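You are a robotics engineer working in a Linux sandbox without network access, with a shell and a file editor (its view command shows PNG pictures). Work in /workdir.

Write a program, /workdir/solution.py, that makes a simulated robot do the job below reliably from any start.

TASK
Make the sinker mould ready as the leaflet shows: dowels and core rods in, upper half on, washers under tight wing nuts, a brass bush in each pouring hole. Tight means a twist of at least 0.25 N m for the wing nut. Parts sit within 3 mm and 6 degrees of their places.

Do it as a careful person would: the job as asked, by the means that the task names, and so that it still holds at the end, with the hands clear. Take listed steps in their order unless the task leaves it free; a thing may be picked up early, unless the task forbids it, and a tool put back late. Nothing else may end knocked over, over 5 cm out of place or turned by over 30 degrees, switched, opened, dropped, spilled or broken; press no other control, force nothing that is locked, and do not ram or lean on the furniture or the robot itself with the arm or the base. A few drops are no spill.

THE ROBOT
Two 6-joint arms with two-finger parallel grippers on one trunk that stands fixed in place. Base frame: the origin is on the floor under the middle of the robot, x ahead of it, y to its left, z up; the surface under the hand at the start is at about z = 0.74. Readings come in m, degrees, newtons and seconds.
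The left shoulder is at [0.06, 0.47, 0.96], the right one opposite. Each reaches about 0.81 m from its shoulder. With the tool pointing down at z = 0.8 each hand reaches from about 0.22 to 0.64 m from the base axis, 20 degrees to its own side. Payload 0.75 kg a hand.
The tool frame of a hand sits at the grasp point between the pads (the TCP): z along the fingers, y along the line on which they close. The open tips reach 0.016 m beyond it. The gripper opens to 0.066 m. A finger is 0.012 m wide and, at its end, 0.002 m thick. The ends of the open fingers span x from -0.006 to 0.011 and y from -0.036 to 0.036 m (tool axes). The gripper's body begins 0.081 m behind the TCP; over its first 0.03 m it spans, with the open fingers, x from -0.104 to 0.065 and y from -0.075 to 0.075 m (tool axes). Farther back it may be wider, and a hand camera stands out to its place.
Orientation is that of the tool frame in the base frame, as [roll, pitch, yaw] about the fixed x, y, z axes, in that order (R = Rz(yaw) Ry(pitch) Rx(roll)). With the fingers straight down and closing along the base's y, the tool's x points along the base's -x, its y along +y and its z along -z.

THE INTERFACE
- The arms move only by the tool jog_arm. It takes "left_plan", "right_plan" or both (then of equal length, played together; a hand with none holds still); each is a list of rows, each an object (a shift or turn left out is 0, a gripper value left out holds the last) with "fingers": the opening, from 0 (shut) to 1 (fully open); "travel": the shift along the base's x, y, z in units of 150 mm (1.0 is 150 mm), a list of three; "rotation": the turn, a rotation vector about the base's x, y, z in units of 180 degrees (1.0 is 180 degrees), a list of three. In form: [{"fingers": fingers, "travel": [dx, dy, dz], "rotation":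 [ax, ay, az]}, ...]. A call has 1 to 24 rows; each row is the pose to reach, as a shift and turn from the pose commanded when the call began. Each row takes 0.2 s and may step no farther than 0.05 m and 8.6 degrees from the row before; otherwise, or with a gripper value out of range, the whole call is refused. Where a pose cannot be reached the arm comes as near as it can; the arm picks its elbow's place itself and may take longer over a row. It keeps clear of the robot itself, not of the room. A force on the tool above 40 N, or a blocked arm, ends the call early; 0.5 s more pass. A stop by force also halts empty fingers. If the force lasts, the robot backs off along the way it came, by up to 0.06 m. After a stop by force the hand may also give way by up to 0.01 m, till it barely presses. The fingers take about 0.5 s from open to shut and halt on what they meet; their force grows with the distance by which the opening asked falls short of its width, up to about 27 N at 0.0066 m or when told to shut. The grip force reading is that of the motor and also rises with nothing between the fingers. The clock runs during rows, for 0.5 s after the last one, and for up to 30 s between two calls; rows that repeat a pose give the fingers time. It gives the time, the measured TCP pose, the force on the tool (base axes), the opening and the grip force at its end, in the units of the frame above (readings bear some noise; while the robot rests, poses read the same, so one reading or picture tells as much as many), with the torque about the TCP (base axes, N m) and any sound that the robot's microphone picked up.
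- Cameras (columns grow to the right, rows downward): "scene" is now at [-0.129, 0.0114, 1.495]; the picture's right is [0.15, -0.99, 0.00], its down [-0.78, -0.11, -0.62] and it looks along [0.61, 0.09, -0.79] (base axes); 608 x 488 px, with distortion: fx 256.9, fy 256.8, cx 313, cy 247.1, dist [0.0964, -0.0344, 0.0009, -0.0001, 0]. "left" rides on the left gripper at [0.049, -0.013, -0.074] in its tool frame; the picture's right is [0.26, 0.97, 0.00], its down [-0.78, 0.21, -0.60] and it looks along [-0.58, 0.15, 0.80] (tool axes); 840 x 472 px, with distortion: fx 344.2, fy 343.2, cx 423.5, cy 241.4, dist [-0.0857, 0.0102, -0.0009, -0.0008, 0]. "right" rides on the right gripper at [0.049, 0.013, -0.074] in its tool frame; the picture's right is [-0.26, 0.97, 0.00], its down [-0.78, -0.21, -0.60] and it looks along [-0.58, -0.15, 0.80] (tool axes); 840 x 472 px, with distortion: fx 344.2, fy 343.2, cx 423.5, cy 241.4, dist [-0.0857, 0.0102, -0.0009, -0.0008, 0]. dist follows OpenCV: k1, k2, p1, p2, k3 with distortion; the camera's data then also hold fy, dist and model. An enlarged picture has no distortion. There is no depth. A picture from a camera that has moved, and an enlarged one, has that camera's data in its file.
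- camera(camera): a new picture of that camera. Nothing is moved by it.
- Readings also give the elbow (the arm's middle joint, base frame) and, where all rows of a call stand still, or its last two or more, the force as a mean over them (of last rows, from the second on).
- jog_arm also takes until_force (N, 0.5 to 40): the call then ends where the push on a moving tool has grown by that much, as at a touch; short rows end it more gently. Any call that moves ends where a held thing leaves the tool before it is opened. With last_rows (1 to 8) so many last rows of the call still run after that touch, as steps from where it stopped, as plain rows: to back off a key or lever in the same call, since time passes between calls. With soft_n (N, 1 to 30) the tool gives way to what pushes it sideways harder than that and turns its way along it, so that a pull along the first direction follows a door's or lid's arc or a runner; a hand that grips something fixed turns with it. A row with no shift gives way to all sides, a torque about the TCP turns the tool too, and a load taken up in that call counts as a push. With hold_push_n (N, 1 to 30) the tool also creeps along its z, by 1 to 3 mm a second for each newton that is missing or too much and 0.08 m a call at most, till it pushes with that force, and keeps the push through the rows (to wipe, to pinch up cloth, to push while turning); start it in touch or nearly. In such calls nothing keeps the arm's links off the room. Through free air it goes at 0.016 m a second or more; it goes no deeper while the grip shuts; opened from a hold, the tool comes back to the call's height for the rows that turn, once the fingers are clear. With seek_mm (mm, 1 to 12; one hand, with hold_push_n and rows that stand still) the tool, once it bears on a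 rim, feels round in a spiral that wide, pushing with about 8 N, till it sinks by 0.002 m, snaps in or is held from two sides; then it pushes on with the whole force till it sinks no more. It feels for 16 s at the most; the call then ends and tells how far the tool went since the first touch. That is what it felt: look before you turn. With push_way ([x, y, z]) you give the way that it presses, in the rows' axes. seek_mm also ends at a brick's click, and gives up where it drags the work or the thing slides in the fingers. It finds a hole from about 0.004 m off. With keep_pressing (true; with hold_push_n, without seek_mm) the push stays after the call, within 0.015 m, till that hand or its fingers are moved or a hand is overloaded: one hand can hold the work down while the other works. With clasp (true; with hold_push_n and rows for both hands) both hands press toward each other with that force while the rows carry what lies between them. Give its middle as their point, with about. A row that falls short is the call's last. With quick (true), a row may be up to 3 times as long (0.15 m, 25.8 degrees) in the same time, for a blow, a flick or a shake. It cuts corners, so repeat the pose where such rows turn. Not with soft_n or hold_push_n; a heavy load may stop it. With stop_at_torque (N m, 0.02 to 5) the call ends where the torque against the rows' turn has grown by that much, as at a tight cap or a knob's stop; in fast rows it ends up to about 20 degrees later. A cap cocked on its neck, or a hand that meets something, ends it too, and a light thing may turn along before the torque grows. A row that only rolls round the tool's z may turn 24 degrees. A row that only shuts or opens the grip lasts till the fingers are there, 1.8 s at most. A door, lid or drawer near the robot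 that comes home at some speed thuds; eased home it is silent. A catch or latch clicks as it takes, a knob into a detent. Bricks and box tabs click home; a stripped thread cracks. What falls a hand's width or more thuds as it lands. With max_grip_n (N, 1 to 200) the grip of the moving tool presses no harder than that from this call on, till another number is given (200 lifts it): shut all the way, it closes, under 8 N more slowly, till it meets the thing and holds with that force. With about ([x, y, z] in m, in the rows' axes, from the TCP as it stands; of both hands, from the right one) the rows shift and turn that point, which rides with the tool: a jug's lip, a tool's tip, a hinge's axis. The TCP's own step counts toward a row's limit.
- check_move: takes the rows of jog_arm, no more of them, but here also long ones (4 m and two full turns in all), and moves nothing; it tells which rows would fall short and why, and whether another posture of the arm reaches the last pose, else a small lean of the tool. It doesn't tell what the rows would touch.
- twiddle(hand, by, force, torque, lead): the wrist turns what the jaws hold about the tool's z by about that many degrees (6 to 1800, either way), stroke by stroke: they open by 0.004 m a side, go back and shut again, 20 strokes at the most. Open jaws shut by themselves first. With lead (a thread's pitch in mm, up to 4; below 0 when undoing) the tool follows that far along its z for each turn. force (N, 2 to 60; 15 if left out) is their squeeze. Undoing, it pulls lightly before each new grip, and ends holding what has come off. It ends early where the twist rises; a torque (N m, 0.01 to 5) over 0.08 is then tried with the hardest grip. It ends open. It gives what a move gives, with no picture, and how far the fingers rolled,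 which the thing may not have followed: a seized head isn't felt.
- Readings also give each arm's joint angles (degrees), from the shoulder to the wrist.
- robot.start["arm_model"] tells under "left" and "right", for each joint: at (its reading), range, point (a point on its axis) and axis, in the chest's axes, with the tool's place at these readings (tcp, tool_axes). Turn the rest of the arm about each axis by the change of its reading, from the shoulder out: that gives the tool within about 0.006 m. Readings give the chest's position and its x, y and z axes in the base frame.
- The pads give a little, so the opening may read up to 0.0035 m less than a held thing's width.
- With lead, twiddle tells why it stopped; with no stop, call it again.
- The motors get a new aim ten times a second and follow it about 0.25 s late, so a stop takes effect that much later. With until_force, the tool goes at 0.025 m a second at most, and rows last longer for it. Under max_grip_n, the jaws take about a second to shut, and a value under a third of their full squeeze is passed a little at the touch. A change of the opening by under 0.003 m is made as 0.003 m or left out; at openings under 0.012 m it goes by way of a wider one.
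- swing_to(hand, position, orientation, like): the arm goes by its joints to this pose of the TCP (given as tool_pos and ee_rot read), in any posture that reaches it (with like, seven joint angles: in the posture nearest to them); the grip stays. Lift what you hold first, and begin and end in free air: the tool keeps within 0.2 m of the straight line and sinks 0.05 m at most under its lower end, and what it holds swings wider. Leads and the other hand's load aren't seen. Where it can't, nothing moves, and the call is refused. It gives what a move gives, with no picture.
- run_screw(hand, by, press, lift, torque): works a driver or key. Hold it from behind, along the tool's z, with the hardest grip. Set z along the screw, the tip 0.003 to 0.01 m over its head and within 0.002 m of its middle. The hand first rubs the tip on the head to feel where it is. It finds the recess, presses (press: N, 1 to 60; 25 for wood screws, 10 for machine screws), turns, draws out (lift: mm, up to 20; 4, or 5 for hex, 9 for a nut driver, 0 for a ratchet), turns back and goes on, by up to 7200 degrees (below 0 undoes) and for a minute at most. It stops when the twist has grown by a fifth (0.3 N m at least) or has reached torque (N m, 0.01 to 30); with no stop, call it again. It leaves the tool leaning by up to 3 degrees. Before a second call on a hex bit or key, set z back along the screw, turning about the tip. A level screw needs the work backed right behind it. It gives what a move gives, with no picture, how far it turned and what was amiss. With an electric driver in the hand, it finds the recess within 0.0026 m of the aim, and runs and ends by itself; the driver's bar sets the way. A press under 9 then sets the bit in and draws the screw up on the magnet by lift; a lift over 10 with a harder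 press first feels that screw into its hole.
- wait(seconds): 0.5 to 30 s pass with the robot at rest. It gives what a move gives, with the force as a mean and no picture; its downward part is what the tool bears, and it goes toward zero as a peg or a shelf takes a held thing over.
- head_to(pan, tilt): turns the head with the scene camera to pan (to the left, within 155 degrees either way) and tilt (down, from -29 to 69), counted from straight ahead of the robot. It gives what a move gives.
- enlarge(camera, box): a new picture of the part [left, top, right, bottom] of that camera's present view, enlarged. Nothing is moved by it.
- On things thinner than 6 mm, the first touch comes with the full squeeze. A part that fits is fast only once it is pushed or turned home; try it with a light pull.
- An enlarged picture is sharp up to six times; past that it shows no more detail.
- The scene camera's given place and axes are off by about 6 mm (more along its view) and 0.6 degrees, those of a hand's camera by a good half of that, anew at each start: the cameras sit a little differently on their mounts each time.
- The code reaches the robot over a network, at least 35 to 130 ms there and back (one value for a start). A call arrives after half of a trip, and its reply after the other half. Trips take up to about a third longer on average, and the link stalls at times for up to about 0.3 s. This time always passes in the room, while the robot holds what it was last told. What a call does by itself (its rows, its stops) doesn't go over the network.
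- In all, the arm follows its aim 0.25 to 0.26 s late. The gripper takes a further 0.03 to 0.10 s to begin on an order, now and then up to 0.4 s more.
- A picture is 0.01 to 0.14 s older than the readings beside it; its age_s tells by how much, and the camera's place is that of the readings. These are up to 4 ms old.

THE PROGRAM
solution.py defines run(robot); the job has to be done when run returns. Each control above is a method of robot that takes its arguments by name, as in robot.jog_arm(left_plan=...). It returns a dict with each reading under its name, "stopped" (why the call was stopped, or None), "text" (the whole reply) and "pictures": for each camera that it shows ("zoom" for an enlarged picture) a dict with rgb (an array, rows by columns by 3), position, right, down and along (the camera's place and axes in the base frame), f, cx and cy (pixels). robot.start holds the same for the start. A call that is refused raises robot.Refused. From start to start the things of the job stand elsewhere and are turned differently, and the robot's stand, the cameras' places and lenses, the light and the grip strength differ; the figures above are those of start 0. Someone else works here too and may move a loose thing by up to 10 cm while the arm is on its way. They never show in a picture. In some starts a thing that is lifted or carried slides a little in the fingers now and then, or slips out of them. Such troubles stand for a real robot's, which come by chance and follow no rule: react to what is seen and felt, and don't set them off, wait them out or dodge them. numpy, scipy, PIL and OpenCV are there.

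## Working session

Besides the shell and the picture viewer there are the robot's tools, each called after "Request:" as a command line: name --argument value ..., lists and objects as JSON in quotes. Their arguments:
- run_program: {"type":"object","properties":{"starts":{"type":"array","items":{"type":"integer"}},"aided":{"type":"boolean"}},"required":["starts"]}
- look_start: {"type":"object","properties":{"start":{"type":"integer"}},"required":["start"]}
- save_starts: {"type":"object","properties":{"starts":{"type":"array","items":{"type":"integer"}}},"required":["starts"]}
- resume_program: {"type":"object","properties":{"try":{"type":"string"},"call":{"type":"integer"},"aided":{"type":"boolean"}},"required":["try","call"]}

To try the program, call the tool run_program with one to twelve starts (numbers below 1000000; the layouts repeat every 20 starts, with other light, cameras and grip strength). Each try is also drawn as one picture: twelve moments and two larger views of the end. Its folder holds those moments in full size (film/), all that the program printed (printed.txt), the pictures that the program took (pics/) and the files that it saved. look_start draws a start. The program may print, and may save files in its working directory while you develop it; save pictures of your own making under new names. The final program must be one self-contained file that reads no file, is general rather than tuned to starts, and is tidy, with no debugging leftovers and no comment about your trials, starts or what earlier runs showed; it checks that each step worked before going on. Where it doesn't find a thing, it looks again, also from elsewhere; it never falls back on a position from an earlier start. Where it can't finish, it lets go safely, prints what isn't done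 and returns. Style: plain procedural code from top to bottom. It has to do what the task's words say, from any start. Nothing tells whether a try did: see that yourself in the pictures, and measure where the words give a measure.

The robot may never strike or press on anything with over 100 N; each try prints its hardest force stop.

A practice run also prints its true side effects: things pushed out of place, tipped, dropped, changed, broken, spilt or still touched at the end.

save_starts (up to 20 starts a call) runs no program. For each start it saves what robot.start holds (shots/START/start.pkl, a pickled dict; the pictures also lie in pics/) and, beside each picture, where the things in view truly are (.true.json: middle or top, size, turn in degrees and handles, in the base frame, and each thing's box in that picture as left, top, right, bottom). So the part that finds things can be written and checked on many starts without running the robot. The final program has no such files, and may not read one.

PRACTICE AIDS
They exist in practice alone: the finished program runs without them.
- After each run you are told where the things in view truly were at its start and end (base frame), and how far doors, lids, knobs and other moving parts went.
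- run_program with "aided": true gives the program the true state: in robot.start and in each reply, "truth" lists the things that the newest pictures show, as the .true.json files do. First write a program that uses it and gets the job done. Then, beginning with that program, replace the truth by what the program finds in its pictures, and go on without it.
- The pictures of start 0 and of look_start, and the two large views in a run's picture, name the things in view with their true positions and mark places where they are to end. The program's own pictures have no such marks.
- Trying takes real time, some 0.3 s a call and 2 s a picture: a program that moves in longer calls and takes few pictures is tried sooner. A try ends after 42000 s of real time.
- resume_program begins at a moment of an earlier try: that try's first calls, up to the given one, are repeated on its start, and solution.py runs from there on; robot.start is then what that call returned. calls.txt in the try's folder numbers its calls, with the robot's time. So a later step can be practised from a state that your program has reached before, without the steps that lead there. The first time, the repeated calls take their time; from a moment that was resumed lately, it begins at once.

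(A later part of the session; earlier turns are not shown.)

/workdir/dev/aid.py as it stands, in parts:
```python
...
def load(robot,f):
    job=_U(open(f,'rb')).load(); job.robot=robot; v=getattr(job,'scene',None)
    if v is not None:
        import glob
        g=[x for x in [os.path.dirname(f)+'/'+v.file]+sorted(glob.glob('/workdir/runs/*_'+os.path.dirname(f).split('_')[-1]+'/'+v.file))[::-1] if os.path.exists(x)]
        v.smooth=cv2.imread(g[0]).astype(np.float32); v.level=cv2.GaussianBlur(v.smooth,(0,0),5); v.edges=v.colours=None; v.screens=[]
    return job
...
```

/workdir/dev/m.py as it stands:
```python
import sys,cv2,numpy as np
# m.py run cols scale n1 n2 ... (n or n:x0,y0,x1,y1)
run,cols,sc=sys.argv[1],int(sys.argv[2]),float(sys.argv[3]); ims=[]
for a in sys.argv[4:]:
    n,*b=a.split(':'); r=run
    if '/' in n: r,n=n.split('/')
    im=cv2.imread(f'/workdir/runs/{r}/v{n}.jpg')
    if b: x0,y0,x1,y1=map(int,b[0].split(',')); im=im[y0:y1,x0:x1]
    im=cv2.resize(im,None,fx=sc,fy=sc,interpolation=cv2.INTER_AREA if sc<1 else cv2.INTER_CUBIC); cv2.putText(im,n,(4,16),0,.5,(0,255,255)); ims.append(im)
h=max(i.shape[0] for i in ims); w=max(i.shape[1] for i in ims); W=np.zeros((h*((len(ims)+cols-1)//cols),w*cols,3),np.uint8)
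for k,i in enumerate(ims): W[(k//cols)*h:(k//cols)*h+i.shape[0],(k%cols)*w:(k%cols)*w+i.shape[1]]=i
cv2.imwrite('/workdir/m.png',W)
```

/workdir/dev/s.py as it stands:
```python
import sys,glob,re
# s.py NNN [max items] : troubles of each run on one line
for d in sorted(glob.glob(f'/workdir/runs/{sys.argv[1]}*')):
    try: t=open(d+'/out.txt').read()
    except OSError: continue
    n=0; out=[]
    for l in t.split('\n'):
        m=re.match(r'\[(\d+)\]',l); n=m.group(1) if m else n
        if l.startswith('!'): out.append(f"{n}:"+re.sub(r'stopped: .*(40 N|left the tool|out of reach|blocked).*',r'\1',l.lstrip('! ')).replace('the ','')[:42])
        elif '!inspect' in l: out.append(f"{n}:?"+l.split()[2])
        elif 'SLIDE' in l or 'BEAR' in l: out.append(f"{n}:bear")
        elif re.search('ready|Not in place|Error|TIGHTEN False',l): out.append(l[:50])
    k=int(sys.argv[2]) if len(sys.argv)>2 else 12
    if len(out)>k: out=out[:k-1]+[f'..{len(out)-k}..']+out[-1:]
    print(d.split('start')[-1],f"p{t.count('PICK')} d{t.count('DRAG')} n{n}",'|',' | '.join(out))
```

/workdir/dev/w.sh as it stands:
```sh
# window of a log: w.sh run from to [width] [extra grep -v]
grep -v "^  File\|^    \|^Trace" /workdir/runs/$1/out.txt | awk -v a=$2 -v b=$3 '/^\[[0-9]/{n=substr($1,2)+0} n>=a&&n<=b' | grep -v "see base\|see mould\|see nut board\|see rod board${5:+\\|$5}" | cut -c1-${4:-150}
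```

Request:
run_program --starts '[223,231,221,220,227,229,230,234,235,237,238,239]' --aided true

```text
start 223: the program ran to its end; ended at 1546 s after 1051 calls; force stops 0; side effects: none; picture: runs/045_start223/film.png
truly, at the start (base frame, m): sinker mould base middle [0.529, 0.058, 0.77], turned -90.0 degrees; core rod middle [0.509, 0.48, 0.758], turned -16.0 degrees; brass sprue bush middle [0.424, 0.432, 0.751], turned -97.0 degrees; core rod middle [0.5, 0.405, 0.758], turned -92.0 degrees; brass sprue bush middle [0.409, 0.394, 0.751], turned 88.0 degrees; core rod middle [0.499, 0.359, 0.758], turned -92.0 degrees; brass sprue bush middle [0.609, 0.356, 0.765], turned -92.0 degrees; core rod middle [0.497, 0.313, 0.758], turned -92.0 degrees; brass sprue bush middle [0.608, 0.31, 0.765], turned -92.0 degrees; core rod middle [0.43, 0.51, 0.758], turned 36.0 degrees; brass sprue bush middle [0.557, 0.519, 0.751], turned -177.0 degrees; upper mould half middle [0.605, -0.225, 0.76], turned -90.0 degrees; steel dowel middle [0.665, -0.29, 0.745], turned 90.0 degrees; thick washer middle [0.475, -0.135, 0.761], turned -90.0 degrees; steel dowel middle [0.692, -0.269, 0.755], turned -62.0 degrees; thick washer middle [0.475, -0.195, 0.761], turned -90.0 degrees
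truly, at the end (base frame, m): sinker mould base middle [0.392, 0.046, 0.77], turned -91.0 degrees; core rod middle [0.396, 0.012, 0.772], turned -91.0 degrees; brass sprue bush middle [0.409, 0.08, 0.791], turned -158.0 degrees; core rod middle [0.397, 0.046, 0.772], turned -90.0 degrees; brass sprue bush middle [0.411, 0.114, 0.791], turned -84.0 degrees; core rod middle [0.398, 0.114, 0.772], turned -91.0 degrees; brass sprue bush middle [0.409, 0.046, 0.791], turned -131.0 degrees; core rod middle [0.396, 0.08, 0.772], turned -91.0 degrees; brass sprue bush middle [0.409, 0.012, 0.791], turned -162.0 degrees; core rod middle [0.395, -0.022, 0.772], turned -91.0 degrees; brass sprue bush middle [0.408, -0.022, 0.791], turned 38.0 degrees; upper mould half middle [0.409, 0.046, 0.78], turned -91.0 degrees; thick washer middle [0.411, 0.152, 0.79], turned -110.0 degrees; steel dowel middle [0.423, -0.043, 0.772], turned -10.0 degrees; thick washer middle [0.408, -0.06, 0.79], turned -61.0 degrees; wing nut middle [0.408, -0.06, 0.803], turned -177.0 degrees

start 231: the program ran to its end; ended at 1073 s after 783 calls; force stops 0; side effects: none; picture: runs/045_start231/film.png
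truly, at the start (base frame, m): sinker mould base middle [0.527, -0.035, 0.77], turned -88.0 degrees; core rod middle [0.408, 0.397, 0.758], turned -46.0 degrees; brass sprue bush middle [0.591, 0.378, 0.763], turned 5.0 degrees; core rod middle [0.445, 0.327, 0.758], turned -93.0 degrees; brass sprue bush middle [0.522, 0.438, 0.751], turned -14.0 degrees; core rod middle [0.444, 0.265, 0.758], turned -90.0 degrees; brass sprue bush middle [0.555, 0.265, 0.765], turned -90.0 degrees; core rod middle [0.444, 0.219, 0.758], turned -90.0 degrees; brass sprue bush middle [0.517, 0.209, 0.763], turned 95.0 degrees; core rod middle [0.353, 0.125, 0.751], turned 122.0 degrees; brass sprue bush middle [0.562, 0.126, 0.754], turned 158.0 degrees; upper mould half middle [0.555, -0.325, 0.76], turned -90.0 degrees; steel dowel middle [0.437, -0.358, 0.767], turned -168.0 degrees; thick washer middle [0.425, -0.235, 0.761], turned -90.0 degrees; steel dowel middle [0.497, -0.272, 0.767], turned -49.0 degrees; thick washer middle [0.425, -0.295, 0.761], turned -90.0 degrees
truly, at the end (base frame, m): sinker mould base middle [0.351, -0.004, 0.77], turned -102.0 degrees; core rod middle [0.341, -0.072, 0.772], turned -102.0 degrees; brass sprue bush middle [0.591, 0.378, 0.763], turned 5.0 degrees; core rod middle [0.369, 0.062, 0.772], turned -101.0 degrees; brass sprue bush middle [0.522, 0.438, 0.751], turned -14.0 degrees; core rod middle [0.362, 0.028, 0.772], turned -102.0 degrees; brass sprue bush middle [0.555, 0.265, 0.765], turned -90.0 degrees; core rod middle [0.354, -0.005, 0.772], turned -102.0 degrees; brass sprue bush middle [0.517, 0.209, 0.763], turned 95.0 degrees; core rod middle [0.349, -0.039, 0.772], turned -101.0 degrees; brass sprue bush middle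 [0.562, 0.126, 0.754], turned 158.0 degrees; upper mould half middle [0.369, -0.008, 0.78], turned -102.0 degrees; steel dowel middle [0.365, -0.098, 0.772], turned -140.0 degrees; thick washer middle [0.389, 0.096, 0.791], turned 180.0 degrees; thick washer middle [0.347, -0.112, 0.79], turned -64.0 degrees; wing nut middle [0.37, -0.373, 0.75], turned -64.0 degrees

start 221: the program ran to its end; ended at 1833 s after 1278 calls; force stops 1, the hardest at 40 N; side effects: none; picture: runs/045_start221/film.png
truly, at the start (base frame, m): sinker mould base middle [0.5, 0.012, 0.77], turned -12.0 degrees; core rod middle [0.503, 0.426, 0.758], turned -115.0 degrees; brass sprue bush middle [0.575, 0.473, 0.751], turned 2.0 degrees; core rod middle [0.676, 0.424, 0.751], turned -55.0 degrees; brass sprue bush middle [0.478, 0.357, 0.763], turned 145.0 degrees; core rod middle [0.494, 0.315, 0.758], turned -90.0 degrees; brass sprue bush middle [0.605, 0.315, 0.765], turned -90.0 degrees; core rod middle [0.494, 0.269, 0.758], turned -90.0 degrees; brass sprue bush middle [0.408, 0.445, 0.751], turned -88.0 degrees; core rod middle [0.423, 0.209, 0.746], turned -5.0 degrees; brass sprue bush middle [0.585, 0.163, 0.751], turned -179.0 degrees; upper mould half middle [0.562, -0.24, 0.76], turned -80.0 degrees; steel dowel middle [0.678, -0.318, 0.755], turned 129.0 degrees; thick washer middle [0.418, -0.174, 0.761], turned -80.0 degrees; steel dowel middle [0.461, -0.227, 0.767], turned -68.0 degrees; thick washer middle [0.428, -0.233, 0.761], turned -80.0 degrees
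truly, at the end (base frame, m): sinker mould base middle [0.445, 0.038, 0.77], turned 69.0 degrees; core rod middle [0.442, 0.04, 0.772], turned 69.0 degrees; brass sprue bush middle [0.403, -0.018, 0.791], turned -121.0 degrees; core rod middle [0.428, 0.009, 0.772], turned 69.0 degrees; brass sprue bush middle [0.44, 0.077, 0.791], turned 115.0 degrees; core rod middle [0.465, 0.104, 0.772], turned 69.0 degrees; brass sprue bush middle [0.428, 0.045, 0.791], turned -171.0 degrees; core rod middle [0.452, 0.072, 0.772], turned 69.0 degrees; brass sprue bush middle [0.452, 0.109, 0.791], turned 138.0 degrees; core rod middle [0.416, -0.023, 0.772], turned 69.0 degrees; brass sprue bush middle [0.416, 0.014, 0.791], turned -137.0 degrees; upper mould half middle [0.428, 0.046, 0.78], turned 69.0 degrees; steel dowel middle [0.383, -0.033, 0.772], turned -120.0 degrees; thick washer middle [0.465, 0.144, 0.79], turned -122.0 degrees; steel dowel middle [0.446, 0.134, 0.772], turned 168.0 degrees; thick washer middle [0.391, -0.055, 0.79], turned -55.0 degrees

start 220: the program ran to its end; ended at 1331 s after 943 calls; force stops 0; side effects: none; picture: runs/045_start220/film.png
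truly, at the start (base frame, m): sinker mould base middle [0.445, 0.026, 0.77], turned 43.0 degrees; core rod middle [0.491, 0.478, 0.746], turned 18.0 degrees; brass sprue bush middle [0.304, 0.347, 0.751], turned -91.0 degrees; core rod middle [0.394, 0.361, 0.758], turned -90.0 degrees; brass sprue bush middle [0.355, 0.472, 0.751], turned -179.0 degrees; core rod middle [0.394, 0.315, 0.758], turned -90.0 degrees; brass sprue bush middle [0.505, 0.315, 0.765], turned -90.0 degrees; core rod middle [0.394, 0.269, 0.758], turned -90.0 degrees; brass sprue bush middle [0.382, 0.416, 0.763], turned -97.0 degrees; core rod middle [0.394, 0.223, 0.758], turned -90.0 degrees; brass sprue bush middle [0.318, 0.294, 0.751], turned -61.0 degrees; upper mould half middle [0.505, -0.275, 0.76], turned -90.0 degrees; steel dowel middle [0.32, -0.318, 0.755], turned 95.0 degrees; thick washer middle [0.375, -0.185, 0.761], turned -90.0 degrees; thick washer middle [0.375, -0.245, 0.761], turned -90.0 degrees; wing nut middle [0.373, -0.377, 0.76], turned -70.0 degrees
truly, at the end (base frame, m): sinker mould base middle [0.299, 0.04, 0.77], turned 94.0 degrees; core rod middle [0.298, -0.028, 0.772], turned 4.0 degrees; brass sprue bush middle [0.285, -0.03, 0.791], turned -73.0 degrees; core rod middle [0.29, 0.074, 0.772], turned 94.0 degrees; brass sprue bush middle [0.278, 0.072, 0.791], turned -96.0 degrees; core rod middle [0.293, 0.04, 0.772], turned 94.0 degrees; brass sprue bush middle [0.275, 0.106, 0.791], turned -128.0 degrees; core rod middle [0.295, 0.006, 0.772], turned 94.0 degrees; brass sprue bush middle [0.283, 0.005, 0.791], turned -152.0 degrees; core rod middle [0.288, 0.107, 0.772], turned 94.0 degrees; brass sprue bush middle [0.281, 0.038, 0.791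], turned -97.0 degrees; upper mould half middle [0.28, 0.039, 0.78], turned 94.0 degrees; thick washer middle [0.273, 0.145, 0.79], turned -149.0 degrees; steel dowel middle [0.272, -0.051, 0.772], turned -144.0 degrees; thick washer middle [0.289, -0.066, 0.79], turned -85.0 degrees; wing nut middle [0.273, 0.145, 0.803], turned -107.0 degrees

start 227: the program ran to its end; ended at 1505 s after 1095 calls; force stops 0; side effects: none; picture: runs/045_start227/film.png
truly, at the start (base frame, m): sinker mould base middle [0.508, 0.013, 0.77], turned 12.0 degrees; core rod middle [0.444, 0.457, 0.758], turned -90.0 degrees; brass sprue bush middle [0.461, 0.415, 0.763], turned -159.0 degrees; core rod middle [0.36, 0.388, 0.746], turned 18.0 degrees; brass sprue bush middle [0.598, 0.459, 0.763], turned -165.0 degrees; core rod middle [0.444, 0.365, 0.758], turned -90.0 degrees; brass sprue bush middle [0.555, 0.365, 0.765], turned -90.0 degrees; core rod middle [0.444, 0.319, 0.758], turned -90.0 degrees; brass sprue bush middle [0.555, 0.319, 0.765], turned -90.0 degrees; core rod middle [0.389, 0.196, 0.751], turned -179.0 degrees; brass sprue bush middle [0.555, 0.273, 0.765], turned -90.0 degrees; upper mould half middle [0.555, -0.225, 0.76], turned -90.0 degrees; steel dowel middle [0.358, -0.307, 0.755], turned 67.0 degrees; thick washer middle [0.425, -0.135, 0.761], turned -90.0 degrees; steel dowel middle [0.445, -0.241, 0.767], turned 33.0 degrees; thick washer middle [0.425, -0.195, 0.761], turned -90.0 degrees
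truly, at the end (base frame, m): sinker mould base middle [0.357, 0.055, 0.77], turned 90.0 degrees; core rod middle [0.354, 0.055, 0.772], turned 90.0 degrees; brass sprue bush middle [0.338, 0.123, 0.791], turned 131.0 degrees; core rod middle [0.352, -0.013, 0.772], turned 90.0 degrees; brass sprue bush middle [0.339, 0.021, 0.791], turned 135.0 degrees; core rod middle [0.351, 0.123, 0.772], turned 90.0 degrees; brass sprue bush middle [0.339, 0.055, 0.791], turned -138.0 degrees; core rod middle [0.353, 0.021, 0.772], turned 90.0 degrees; brass sprue bush middle [0.339, 0.089, 0.791], turned -142.0 degrees; core rod middle [0.352, 0.089, 0.772], turned 90.0 degrees; brass sprue bush middle [0.339, -0.013, 0.791], turned -141.0 degrees; upper mould half middle [0.339, 0.055, 0.78], turned 90.0 degrees; thick washer middle [0.339, 0.161, 0.79], turned 25.0 degrees; steel dowel middle [0.324, 0.144, 0.772], turned 3.0 degrees; thick washer middle [0.339, -0.051, 0.79], turned -132.0 degrees; wing nut middle [0.339, 0.161, 0.803], turned -57.0 degrees

start 229: the program ran to its end; ended at 1328 s after 919 calls; force stops 0; side effects: none; picture: runs/045_start229/film.png
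truly, at the start (base frame, m): sinker mould base middle [0.431, 0.075, 0.77], turned 160.0 degrees; core rod middle [0.356, 0.469, 0.758], turned 117.0 degrees; brass sprue bush middle [0.426, 0.414, 0.768], turned 100.0 degrees; core rod middle [0.437, 0.28, 0.758], turned 91.0 degrees; brass sprue bush middle [0.472, 0.432, 0.763], turned -48.0 degrees; core rod middle [0.393, 0.363, 0.758], turned -88.0 degrees; brass sprue bush middle [0.504, 0.368, 0.765], turned -88.0 degrees; core rod middle [0.395, 0.317, 0.758], turned -88.0 degrees; brass sprue bush middle [0.532, 0.471, 0.763], turned 78.0 degrees; core rod middle [0.449, 0.51, 0.746], turned 3.0 degrees; brass sprue bush middle [0.359, 0.271, 0.763], turned 6.0 degrees; upper mould half middle [0.505, -0.225, 0.76], turned -90.0 degrees; steel dowel middle [0.343, -0.327, 0.767], turned -174.0 degrees; thick washer middle [0.375, -0.135, 0.761], turned -90.0 degrees; steel dowel middle [0.41, -0.291, 0.767], turned 27.0 degrees; thick washer middle [0.375, -0.195, 0.761], turned -90.0 degrees
truly, at the end (base frame, m): sinker mould base middle [0.375, 0.034, 0.77], turned -137.0 degrees; core rod middle [0.379, 0.03, 0.772], turned -136.0 degrees; brass sprue bush middle [0.413, 0.044, 0.791], turned -47.0 degrees; core rod middle [0.404, 0.053, 0.772], turned -136.0 degrees; brass sprue bush middle [0.339, -0.027, 0.791], turned 26.0 degrees; core rod middle [0.353, 0.007, 0.772], turned -136.0 degrees; brass sprue bush middle [0.437, 0.067, 0.791], turned -74.0 degrees; core rod middle [0.428, 0.076, 0.772], turned -136.0 degrees; brass sprue bush middle [0.388, 0.021, 0.791], turned 22.0 degrees; core rod middle [0.329, -0.017, 0.772], turned -46.0 degrees; brass sprue bush middle [0.364, -0.002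, 0.791], turned -121.0 degrees; upper mould half middle [0.388, 0.021, 0.78], turned -136.0 degrees; steel dowel middle [0.333, -0.052, 0.772], turned 161.0 degrees; thick washer middle [0.465, 0.093, 0.79], turned -109.0 degrees; thick washer middle [0.31, -0.053, 0.79], turned -80.0 degrees; wing nut middle [0.31, -0.052, 0.803], turned -172.0 degrees

start 230: the program ran to its end; ended at 1507 s after 1030 calls; force stops 0; side effects: none; picture: runs/045_start230/film.png
truly, at the start (base frame, m): sinker mould base middle [0.442, -0.041, 0.77], turned 161.0 degrees; core rod middle [0.478, 0.313, 0.758], turned -72.0 degrees; brass sprue bush middle [0.563, 0.426, 0.751], turned 180.0 degrees; core rod middle [0.597, 0.357, 0.758], turned 176.0 degrees; brass sprue bush middle [0.474, 0.426, 0.751], turned -180.0 degrees; core rod middle [0.444, 0.265, 0.758], turned -90.0 degrees; brass sprue bush middle [0.555, 0.265, 0.765], turned -90.0 degrees; core rod middle [0.444, 0.219, 0.758], turned -90.0 degrees; brass sprue bush middle [0.555, 0.219, 0.765], turned -90.0 degrees; core rod middle [0.415, 0.146, 0.758], turned -155.0 degrees; brass sprue bush middle [0.555, 0.173, 0.765], turned -90.0 degrees; upper mould half middle [0.56, -0.314, 0.76], turned -91.0 degrees; steel dowel middle [0.508, -0.339, 0.767], turned -138.0 degrees; thick washer middle [0.433, -0.22, 0.761], turned -91.0 degrees; steel dowel middle [0.393, -0.378, 0.767], turned -150.0 degrees; thick washer middle [0.431, -0.28, 0.761], turned -91.0 degrees
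truly, at the end (base frame, m): sinker mould base middle [0.35, -0.008, 0.77], turned 87.0 degrees; core rod middle [0.346, -0.008, 0.772], turned 88.0 degrees; brass sprue bush middle [0.335, 0.061, 0.791], turned -2.0 degrees; core rod middle [0.341, -0.076, 0.772], turned 86.0 degrees; brass sprue bush middle [0.329, -0.075, 0.791], turned 120.0 degrees; core rod middle [0.349, 0.06, 0.772], turned 88.0 degrees; brass sprue bush middle [0.332, -0.007, 0.791], turned -136.0 degrees; core rod middle [0.348, 0.026, 0.772], turned 87.0 degrees; brass sprue bush middle [0.334, 0.027, 0.791], turned -134.0 degrees; core rod middle [0.344, -0.042, 0.772], turned 87.0 degrees; brass sprue bush middle [0.331, -0.041, 0.791], turned -133.0 degrees; upper mould half middle [0.332, -0.007, 0.78], turned 88.0 degrees; steel dowel middle [0.313, -0.095, 0.772], turned 150.0 degrees; thick washer middle [0.336, 0.099, 0.79], turned -135.0 degrees; steel dowel middle [0.322, 0.083, 0.772], turned 166.0 degrees; thick washer middle [0.327, -0.113, 0.79], turned -54.0 degrees

start 234: the program ran to its end; ended at 1370 s after 936 calls; force stops 0; side effects: none; picture: runs/045_start234/film.png
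truly, at the start (base frame, m): sinker mould base middle [0.463, -0.018, 0.77], turned 86.0 degrees; core rod middle [0.413, 0.368, 0.758], turned -139.0 degrees; brass sprue bush middle [0.517, 0.323, 0.763], turned 58.0 degrees; core rod middle [0.523, 0.43, 0.751], turned -7.0 degrees; brass sprue bush middle [0.368, 0.128, 0.751], turned 143.0 degrees; core rod middle [0.444, 0.265, 0.758], turned -90.0 degrees; brass sprue bush middle [0.555, 0.265, 0.765], turned -90.0 degrees; core rod middle [0.444, 0.219, 0.758], turned -90.0 degrees; brass sprue bush middle [0.555, 0.219, 0.765], turned -90.0 degrees; core rod middle [0.444, 0.173, 0.758], turned -90.0 degrees; brass sprue bush middle [0.593, 0.42, 0.751], turned 0.0 degrees; upper mould half middle [0.555, -0.325, 0.76], turned -90.0 degrees; steel dowel middle [0.496, -0.314, 0.767], turned -9.0 degrees; thick washer middle [0.425, -0.235, 0.761], turned -90.0 degrees; steel dowel middle [0.474, -0.417, 0.767], turned 94.0 degrees; thick washer middle [0.425, -0.295, 0.761], turned -90.0 degrees
truly, at the end (base frame, m): sinker mould base middle [0.396, -0.013, 0.77], turned 61.0 degrees; core rod middle [0.375, -0.039, 0.772], turned 60.0 degrees; brass sprue bush middle [0.414, 0.056, 0.791], turned -51.0 degrees; core rod middle [0.359, -0.07, 0.772], turned 61.0 degrees; brass sprue bush middle [0.364, -0.033, 0.791], turned 173.0 degrees; core rod middle [0.409, 0.019, 0.772], turned 61.0 degrees; brass sprue bush middle [0.381, -0.004, 0.791], turned -130.0 degrees; core rod middle [0.426, 0.049, 0.772], turned 60.0 degrees; brass sprue bush middle [0.397, 0.026, 0.791], turned -149.0 degrees; core rod middle [0.394, -0.011, 0.772], turned 61.0 degrees; brass sprue bush middle [0.348, -0.063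, 0.791], turned -138.0 degrees; upper mould half middle [0.381, -0.004, 0.78], turned 61.0 degrees; steel dowel middle [0.411, 0.081, 0.772], turned -92.0 degrees; thick washer middle [0.432, 0.089, 0.79], turned -149.0 degrees; steel dowel middle [0.324, -0.074, 0.772], turned -165.0 degrees; thick washer middle [0.329, -0.097, 0.79], turned -66.0 degrees

start 235: the program ran to its end; ended at 1326 s after 945 calls; force stops 0; side effects: none; picture: runs/045_start235/film.png
truly, at the start (base frame, m): sinker mould base middle [0.398, 0.07, 0.77], turned 95.0 degrees; core rod middle [0.366, 0.441, 0.758], turned -163.0 degrees; brass sprue bush middle [0.462, 0.439, 0.763], turned 139.0 degrees; core rod middle [0.477, 0.533, 0.751], turned -5.0 degrees; brass sprue bush middle [0.573, 0.482, 0.751], turned 88.0 degrees; core rod middle [0.389, 0.37, 0.758], turned -91.0 degrees; brass sprue bush middle [0.499, 0.369, 0.765], turned -91.0 degrees; core rod middle [0.388, 0.324, 0.758], turned -91.0 degrees; brass sprue bush middle [0.412, 0.416, 0.763], turned -3.0 degrees; core rod middle [0.388, 0.278, 0.758], turned -91.0 degrees; brass sprue bush middle [0.411, 0.453, 0.763], turned -179.0 degrees; upper mould half middle [0.501, -0.226, 0.76], turned -87.0 degrees; steel dowel middle [0.347, -0.311, 0.767], turned -63.0 degrees; thick washer middle [0.367, -0.142, 0.761], turned -87.0 degrees; steel dowel middle [0.444, -0.19, 0.767], turned 66.0 degrees; thick washer middle [0.37, -0.202, 0.761], turned -87.0 degrees
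truly, at the end (base frame, m): sinker mould base middle [0.314, 0.045, 0.77], turned 97.0 degrees; core rod middle [0.317, -0.024, 0.772], turned 98.0 degrees; brass sprue bush middle [0.295, 0.042, 0.791], turned 87.0 degrees; core rod middle [0.3, 0.111, 0.772], turned 97.0 degrees; brass sprue bush middle [0.304, -0.026, 0.791], turned 0.0 degrees; core rod middle [0.304, 0.077, 0.772], turned 97.0 degrees; brass sprue bush middle [0.291, 0.075, 0.791], turned -135.0 degrees; core rod middle [0.31, 0.044, 0.772], turned 98.0 degrees; brass sprue bush middle [0.286, 0.109, 0.791], turned -54.0 degrees; core rod middle [0.313, 0.01, 0.772], turned 98.0 degrees; brass sprue bush middle [0.299, 0.007, 0.791], turned 120.0 degrees; upper mould half middle [0.295, 0.042, 0.78], turned 97.0 degrees; steel dowel middle [0.269, 0.128, 0.772], turned -109.0 degrees; thick washer middle [0.282, 0.147, 0.79], turned 179.0 degrees; steel dowel middle [0.292, -0.048, 0.772], turned 177.0 degrees; thick washer middle [0.309, -0.063, 0.79], turned -51.0 degrees

start 237: the program ran to its end; ended at 1443 s after 1029 calls; force stops 0; side effects: none; picture: runs/045_start237/film.png
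truly, at the start (base frame, m): sinker mould base middle [0.453, -0.012, 0.77], turned 147.0 degrees; core rod middle [0.394, 0.407, 0.758], turned -90.0 degrees; brass sprue bush middle [0.301, 0.382, 0.751], turned -88.0 degrees; core rod middle [0.557, 0.457, 0.746], turned -87.0 degrees; brass sprue bush middle [0.369, 0.444, 0.763], turned 136.0 degrees; core rod middle [0.394, 0.315, 0.758], turned -90.0 degrees; brass sprue bush middle [0.505, 0.315, 0.765], turned -90.0 degrees; core rod middle [0.394, 0.269, 0.758], turned -90.0 degrees; brass sprue bush middle [0.471, 0.43, 0.763], turned 160.0 degrees; core rod middle [0.394, 0.223, 0.758], turned -90.0 degrees; brass sprue bush middle [0.42, 0.364, 0.763], turned -106.0 degrees; upper mould half middle [0.505, -0.275, 0.76], turned -90.0 degrees; steel dowel middle [0.417, -0.368, 0.767], turned 51.0 degrees; thick washer middle [0.375, -0.185, 0.761], turned -90.0 degrees; steel dowel middle [0.434, -0.221, 0.767], turned -83.0 degrees; thick washer middle [0.375, -0.245, 0.761], turned -90.0 degrees
truly, at the end (base frame, m): sinker mould base middle [0.297, 0.019, 0.77], turned 89.0 degrees; core rod middle [0.293, 0.087, 0.772], turned 90.0 degrees; brass sprue bush middle [0.28, 0.087, 0.791], turned -26.0 degrees; core rod middle [0.292, -0.049, 0.772], turned 89.0 degrees; brass sprue bush middle [0.279, -0.049, 0.791], turned 162.0 degrees; core rod middle [0.293, -0.015, 0.772], turned 90.0 degrees; brass sprue bush middle [0.279, 0.053, 0.791], turned -132.0 degrees; core rod middle [0.293, 0.053, 0.772], turned 90.0 degrees; brass sprue bush middle [0.279, -0.014, 0.791], turned 101.0 degrees; core rod middle [0.293, 0.019, 0.772], turned 90.0 degrees; brass sprue bush middle [0.28, 0.019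, 0.791], turned -155.0 degrees; upper mould half middle [0.279, 0.019, 0.78], turned 90.0 degrees; steel dowel middle [0.264, -0.069, 0.772], turned 171.0 degrees; thick washer middle [0.279, -0.087, 0.79], turned -69.0 degrees; thick washer middle [0.28, 0.126, 0.79], turned 145.0 degrees; wing nut middle [0.279, -0.086, 0.803], turned -165.0 degrees

start 238: the program ran to its end; ended at 1437 s after 989 calls; force stops 0; side effects: none; picture: runs/045_start238/film.png
truly, at the start (base frame, m): sinker mould base middle [0.439, -0.023, 0.77], turned -143.0 degrees; core rod middle [0.482, 0.113, 0.746], turned 105.0 degrees; brass sprue bush middle [0.37, 0.341, 0.763], turned 1.0 degrees; core rod middle [0.466, 0.416, 0.758], turned -24.0 degrees; brass sprue bush middle [0.42, 0.177, 0.763], turned -152.0 degrees; core rod middle [0.394, 0.265, 0.758], turned -90.0 degrees; brass sprue bush middle [0.505, 0.265, 0.765], turned -90.0 degrees; core rod middle [0.394, 0.219, 0.758], turned -90.0 degrees; brass sprue bush middle [0.372, 0.388, 0.763], turned 175.0 degrees; core rod middle [0.315, 0.208, 0.746], turned 175.0 degrees; brass sprue bush middle [0.472, 0.182, 0.763], turned -68.0 degrees; upper mould half middle [0.307, -0.422, 0.755], turned -83.0 degrees; steel dowel middle [0.493, -0.352, 0.767], turned -12.0 degrees; thick washer middle [0.375, -0.235, 0.761], turned -90.0 degrees; steel dowel middle [0.463, -0.352, 0.767], turned 167.0 degrees; thick washer middle [0.375, -0.295, 0.761], turned -90.0 degrees
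truly, at the end (base frame, m): sinker mould base middle [0.348, -0.013, 0.77], turned -131.0 degrees; core rod middle [0.307, -0.068, 0.772], turned -131.0 degrees; brass sprue bush middle [0.318, -0.077, 0.791], turned 108.0 degrees; core rod middle [0.351, -0.016, 0.772], turned -131.0 degrees; brass sprue bush middle [0.407, 0.026, 0.791], turned -113.0 degrees; core rod middle [0.373, 0.01, 0.772], turned -131.0 degrees; brass sprue bush middle [0.34, -0.05, 0.791], turned -152.0 degrees; core rod middle [0.397, 0.035, 0.772], turned -131.0 degrees; brass sprue bush middle [0.362, -0.024, 0.791], turned -98.0 degrees; core rod middle [0.328, -0.041, 0.772], turned -130.0 degrees; brass sprue bush middle [0.385, 0.001, 0.791], turned -95.0 degrees; upper mould half middle [0.362, -0.025, 0.78], turned -131.0 degrees; steel dowel middle [0.431, 0.033, 0.772], turned -120.0 degrees; thick washer middle [0.292, -0.105, 0.79], turned -122.0 degrees; steel dowel middle [0.314, -0.102, 0.772], turned 150.0 degrees; thick washer middle [0.431, 0.055, 0.79], turned -150.0 degrees

start 239: the program ran to its end; ended at 1419 s after 1013 calls; force stops 0; side effects: none; picture: runs/045_start239/film.png
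truly, at the start (base frame, m): sinker mould base middle [0.44, -0.011, 0.77], turned 164.0 degrees; core rod middle [0.425, 0.384, 0.758], turned -46.0 degrees; brass sprue bush middle [0.316, 0.296, 0.751], turned 35.0 degrees; core rod middle [0.356, 0.352, 0.758], turned -175.0 degrees; brass sprue bush middle [0.573, 0.369, 0.751], turned -90.0 degrees; core rod middle [0.394, 0.265, 0.758], turned -90.0 degrees; brass sprue bush middle [0.505, 0.265, 0.765], turned -90.0 degrees; core rod middle [0.394, 0.219, 0.758], turned -90.0 degrees; brass sprue bush middle [0.475, 0.195, 0.763], turned 43.0 degrees; core rod middle [0.352, 0.168, 0.758], turned -127.0 degrees; brass sprue bush middle [0.509, 0.112, 0.751], turned -173.0 degrees; upper mould half middle [0.53, -0.392, 0.76], turned 91.0 degrees; steel dowel middle [0.395, -0.412, 0.767], turned 112.0 degrees; thick washer middle [0.381, -0.245, 0.761], turned -89.0 degrees; steel dowel middle [0.307, -0.288, 0.755], turned -175.0 degrees; thick washer middle [0.381, -0.305, 0.761], turned -89.0 degrees
truly, at the end (base frame, m): sinker mould base middle [0.329, -0.009, 0.77], turned 76.0 degrees; core rod middle [0.309, -0.073, 0.772], turned 76.0 degrees; brass sprue bush middle [0.33, 0.062, 0.791], turned -40.0 degrees; core rod middle [0.317, -0.04, 0.772], turned 76.0 degrees; brass sprue bush middle [0.296, -0.07, 0.791], turned 101.0 degrees; core rod middle [0.325, -0.007, 0.772], turned 76.0 degrees; brass sprue bush middle [0.313, -0.004, 0.791], turned -145.0 degrees; core rod middle [0.333, 0.026, 0.772], turned 76.0 degrees; brass sprue bush middle [0.321, 0.029, 0.791], turned 20.0 degrees; core rod middle [0.341, 0.059, 0.772], turned 76.0 degrees; brass sprue bush middle [0.305, -0.037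, 0.791], turned 112.0 degrees; upper mould half middle [0.313, -0.004, 0.78], turned 76.0 degrees; steel dowel middle [0.276, -0.087, 0.772], turned -144.0 degrees; thick washer middle [0.286, -0.107, 0.79], turned -64.0 degrees; steel dowel middle [0.319, 0.086, 0.772], turned 31.0 degrees; thick washer middle [0.337, 0.098, 0.79], turned 132.0 degrees
```

```bash
cd /workdir; python3 dev/s.py 045 14 | cut -c1-800; bash dev/w.sh 045_start231 440 790 170 "see finger\|jaws\|on stud" | tail -70
```

```text
220 p20 d2 n940 | The mould is ready.
221 p24 d13 n1275 | 206:right arm 40 N | 337:dowel is not seen in hand | The mould is ready.
223 p22 d4 n1048 | 427:right arm blocked | The mould is ready.
227 p23 d6 n1092 | 620:washer does not sit right | The mould is ready.
229 p19 d3 n916 | The mould is ready.
230 p21 d5 n1027 | 966:bush is not where it was | The mould is ready.
231 p17 d3 n783 | 301:rod is not where it was | 693:no grip for nut | 708:no finger gets at nut | 719:no finger gets at nut | 730:no finger gets at nut | 730:FORGET | 780:nut is not where it was | Not in place: 1 nut, 5 bush
234 p19 d2 n933 | 152:dowel does not sit right | The mould is ready.
235 p20 d2 n942 | The mould is ready.
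237 p23 d3 n1026 | 888:left arm left tool | The mould is ready.
238 p21 d3 n986 | The mould is ready.
239 p21 d4 n1010 | The mould is ready.
[539]   misfit [[0.1, 0.6, 8.5]] F [6.7 9.4 0.1]
[539]   misfit [[0.1, 0.6, 8.5]] F [6.7 9.4 0.1]
[539]   misfit [[0.1, 0.6, 8.5]] F [6.7 9.4 0.1]
[542]   see washer  0.85 w57 [-0.4, 0.4, 0.6, -0.0, -0.0, 0.0] err[-1.2, -4.2, 0.6] tilt 0/0
[542] SEATED washer#12 [-0.2, -0.5, 0.6] 0.1
[542] PICK nut#14 [453.5, -402.2, 760.8] up [0.11, 0.99, -0.02] right grip 30 cost 31.3/0.2
[545]   see nut  0.71 w140 [-0.1, 1.4, 0.5, -2.1, 1.9, -2.2] tilt 89
[547]   see nut  0.66 w135 [-0.2, 0.0, -0.0, -3.9, 1.1, 0.0] tilt 89
[555]   see nut held 0.75 w111 [-0.2, 0.1, -0.1, -2.0, 2.9, 1.0] tilt 90
[555] SET DOWN [350.6, -58.0, 800.5] [ 0.  -0.5  0.9] q [ 33.  53.  75.  60.  79. -42.]
[558]   see nut held 0.72 w104 [-0.1, -0.1, -0.0, 0.2, 0.1, -0.6] tilt 30
[568]   see nut  0.72 w160 [1.4, -0.6, -0.9, -1.7, 0.5, 0.6] tilt 2
[568] PICK nut#14 [356.4, -62.3, 797.1] up [-0.03, -0.01, 1.0] right grip 0 cost 0.4/0.0
[570]   see nut  0.69 w192 [0.6, -1.0, 0.4, 2.5, -0.9, -1.1] tilt 1
[572]   see nut  0.69 w195 [-0.1, -0.1, 0.1, 0.5, -0.5, -0.2] tilt 1
[580]   see nut held 0.71 w157 [-0.1, -0.0, -0.1, -0.9, 2.1, 0.0] tilt 2
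[580] INSERT [106.0, 18.0, 62.0]
[583]   see nut held 0.76 w160 [0.0, 0.0, -0.0, 0.3, 0.2, 0.1] tilt 1
[588]   see nut held 0.75 w163 [-0.0, 0.0, -0.1, 0.2, -0.0, 0.0] tilt 0
[588]   misfit [[-0.2, 0.5, 11.7]] F [4.6 4.  1.3]
[591]   misfit [[0.5, -0.1, 11.9]] F [5.1 4.7 0.9]
[594]   misfit [[0.3, 1.2, 10.6]] F [4.  6.2 0.3]
[597]   misfit [[-0.3, 0.2, 8.6]] F [ 6.2  7.3 -0.4]
[598]   misfit [[-0.2, 0.2, 8.5]] F [5.  7.  7.3]
[599]   misfit [[-0.1, 0.4, 8.5]] F [ 2.   3.3 10.6]
[600]   misfit [[0.1, 0.6, 8.4]] F [ 1.9  3.1 13.3]
[600]   misfit [[0.1, 0.6, 8.4]] F [ 1.9  3.1 13.3]
[600]   misfit [[0.1, 0.6, 8.4]] F [ 1.9  3.1 13.3]
[603] CAUGHT [-0.3, -0.1, 0.2] [1.4 0.2 8.1] [ -4.5  -5.8 -15. ]
[680] TIGHTEN True [0.15, 0.21, 0.54, 0.61, 0.13]
[683] SEATED nut#14 [-0.2, -0.3, 2.1] 0.2
[683] PICK nut#13 [367.4, -376.1, 750.3] up [0.11, 0.22, -0.97] right grip 17 cost 43.5/2.7
[686]   see nut  0.69 w121 [0.1, 1.8, -0.4, 17.1, 0.6, 0.1] tilt 171
[688]   see nut  NOT SEEN [0.0, 0.0, 0.0, 0.0, 0.0, 0.0] tilt 171
[688]   raised nut#13 [-0.3, 0.1, 0.6] tilt 170
[691]   see nut  0.63 w156 [-0.1, 0.2, 0.1, -0.3, -2.5, 1.9] tilt 171
[693]   see nut  NOT SEEN [0.0, 0.0, 0.0, 0.0, 0.0, 0.0] tilt 172
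[693]   raised nut#13 [-0.3, 0.2, 0.9] tilt 15
!! no grip for the nut
[694] CLEAR
[708] SURVEY doubts [] rss 300
[708] PUSH nut#13
!! no finger gets at the nut
[708] CLEAR
[719] SURVEY doubts [] rss 300
[719] PUSH nut#13
!! no finger gets at the nut
[719] CLEAR
[730] SURVEY doubts [] rss 300
[730] PUSH nut#13
!! no finger gets at the nut
[730] CLEAR
!FORGET
[741] discover scene [('nut#13', [367.1, -375.9, 749.8]), ('bush#15', [559.4, 120.0, 754.8]), ('bush#16', [521.5, 431.7, 751.4]), ('bush#17', [590.7, 372.3, 763.3]), ('bu
[741] SURVEY doubts [] rss 307
[762] CALIBRATED [] [ 0.1 -0.1 -0.1 -1.4 -3.7  3.2] [-0.1  0.2 -0.1 -1.1 -0.5  1.5]
[764]   raised nut#13 [-0.2, 0.3, 0.7] tilt 168
[764] inspect nut#13 True [368.0, -375.1, 749.7] [1.9, -0.2, 0.7] tilt 168
[767] inspect bush#15 True [561.4, 120.4, 755.0] [0.1, 0.1, -0.0] err[-0.5, -5.6, 1.0] tilt 110/110
[769] inspect bush#18 True [517.5, 204.4, 763.1] [-0.5, -0.2, 0.7] err[0.0, -4.8, 0.7] tilt 90/90
[771] inspect bush#19 True [559.1, 261.0, 763.2] [-3.3, -1.1, 3.4] err[0.8, -5.1, 1.6] tilt 4/0
[773] inspect bush#17 True [593.3, 372.7, 763.8] [-0.3, -0.2, 0.4] err[2.0, -5.5, 1.1] tilt 1/0
[775] inspect bush#16 True [524.3, 432.4, 751.9] [-0.1, 0.0, 0.0] err[2.2, -5.6, 0.9] tilt 179/180
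[775] PICK nut#13 [369.9, -375.2, 750.4] up [-0.09, -0.19, -0.98] right grip 17 cost 43.8/1.9
[778]   see nut  0.66 w117 [0.1, 1.9, -0.6, 16.7, 1.3, -0.8] tilt 171
[780]   see nut  NOT SEEN [0.0, 0.0, 0.0, 0.0, 0.0, 0.0] tilt 171
!! the nut is not where it was
[780] CLEAR
[783] CLEAR
Not in place: 1 nut, 5 bush
```

```bash
cd /workdir; python3 dev/m.py 045_start231 2 0.8 686 688 691 693 764 780; grep -o "wing nut[^}]*" runs/045_start231/*.txt | head -3; python3 - <<'E'
import pickle
L=pickle.load(open('/workdir/runs/045_start231/log.pkl','rb'))
print([t for e in L[-3:] for t in e[2].get('truth',[]) if 'nut' in t['name']][:1])
E
```

```text
[]
```

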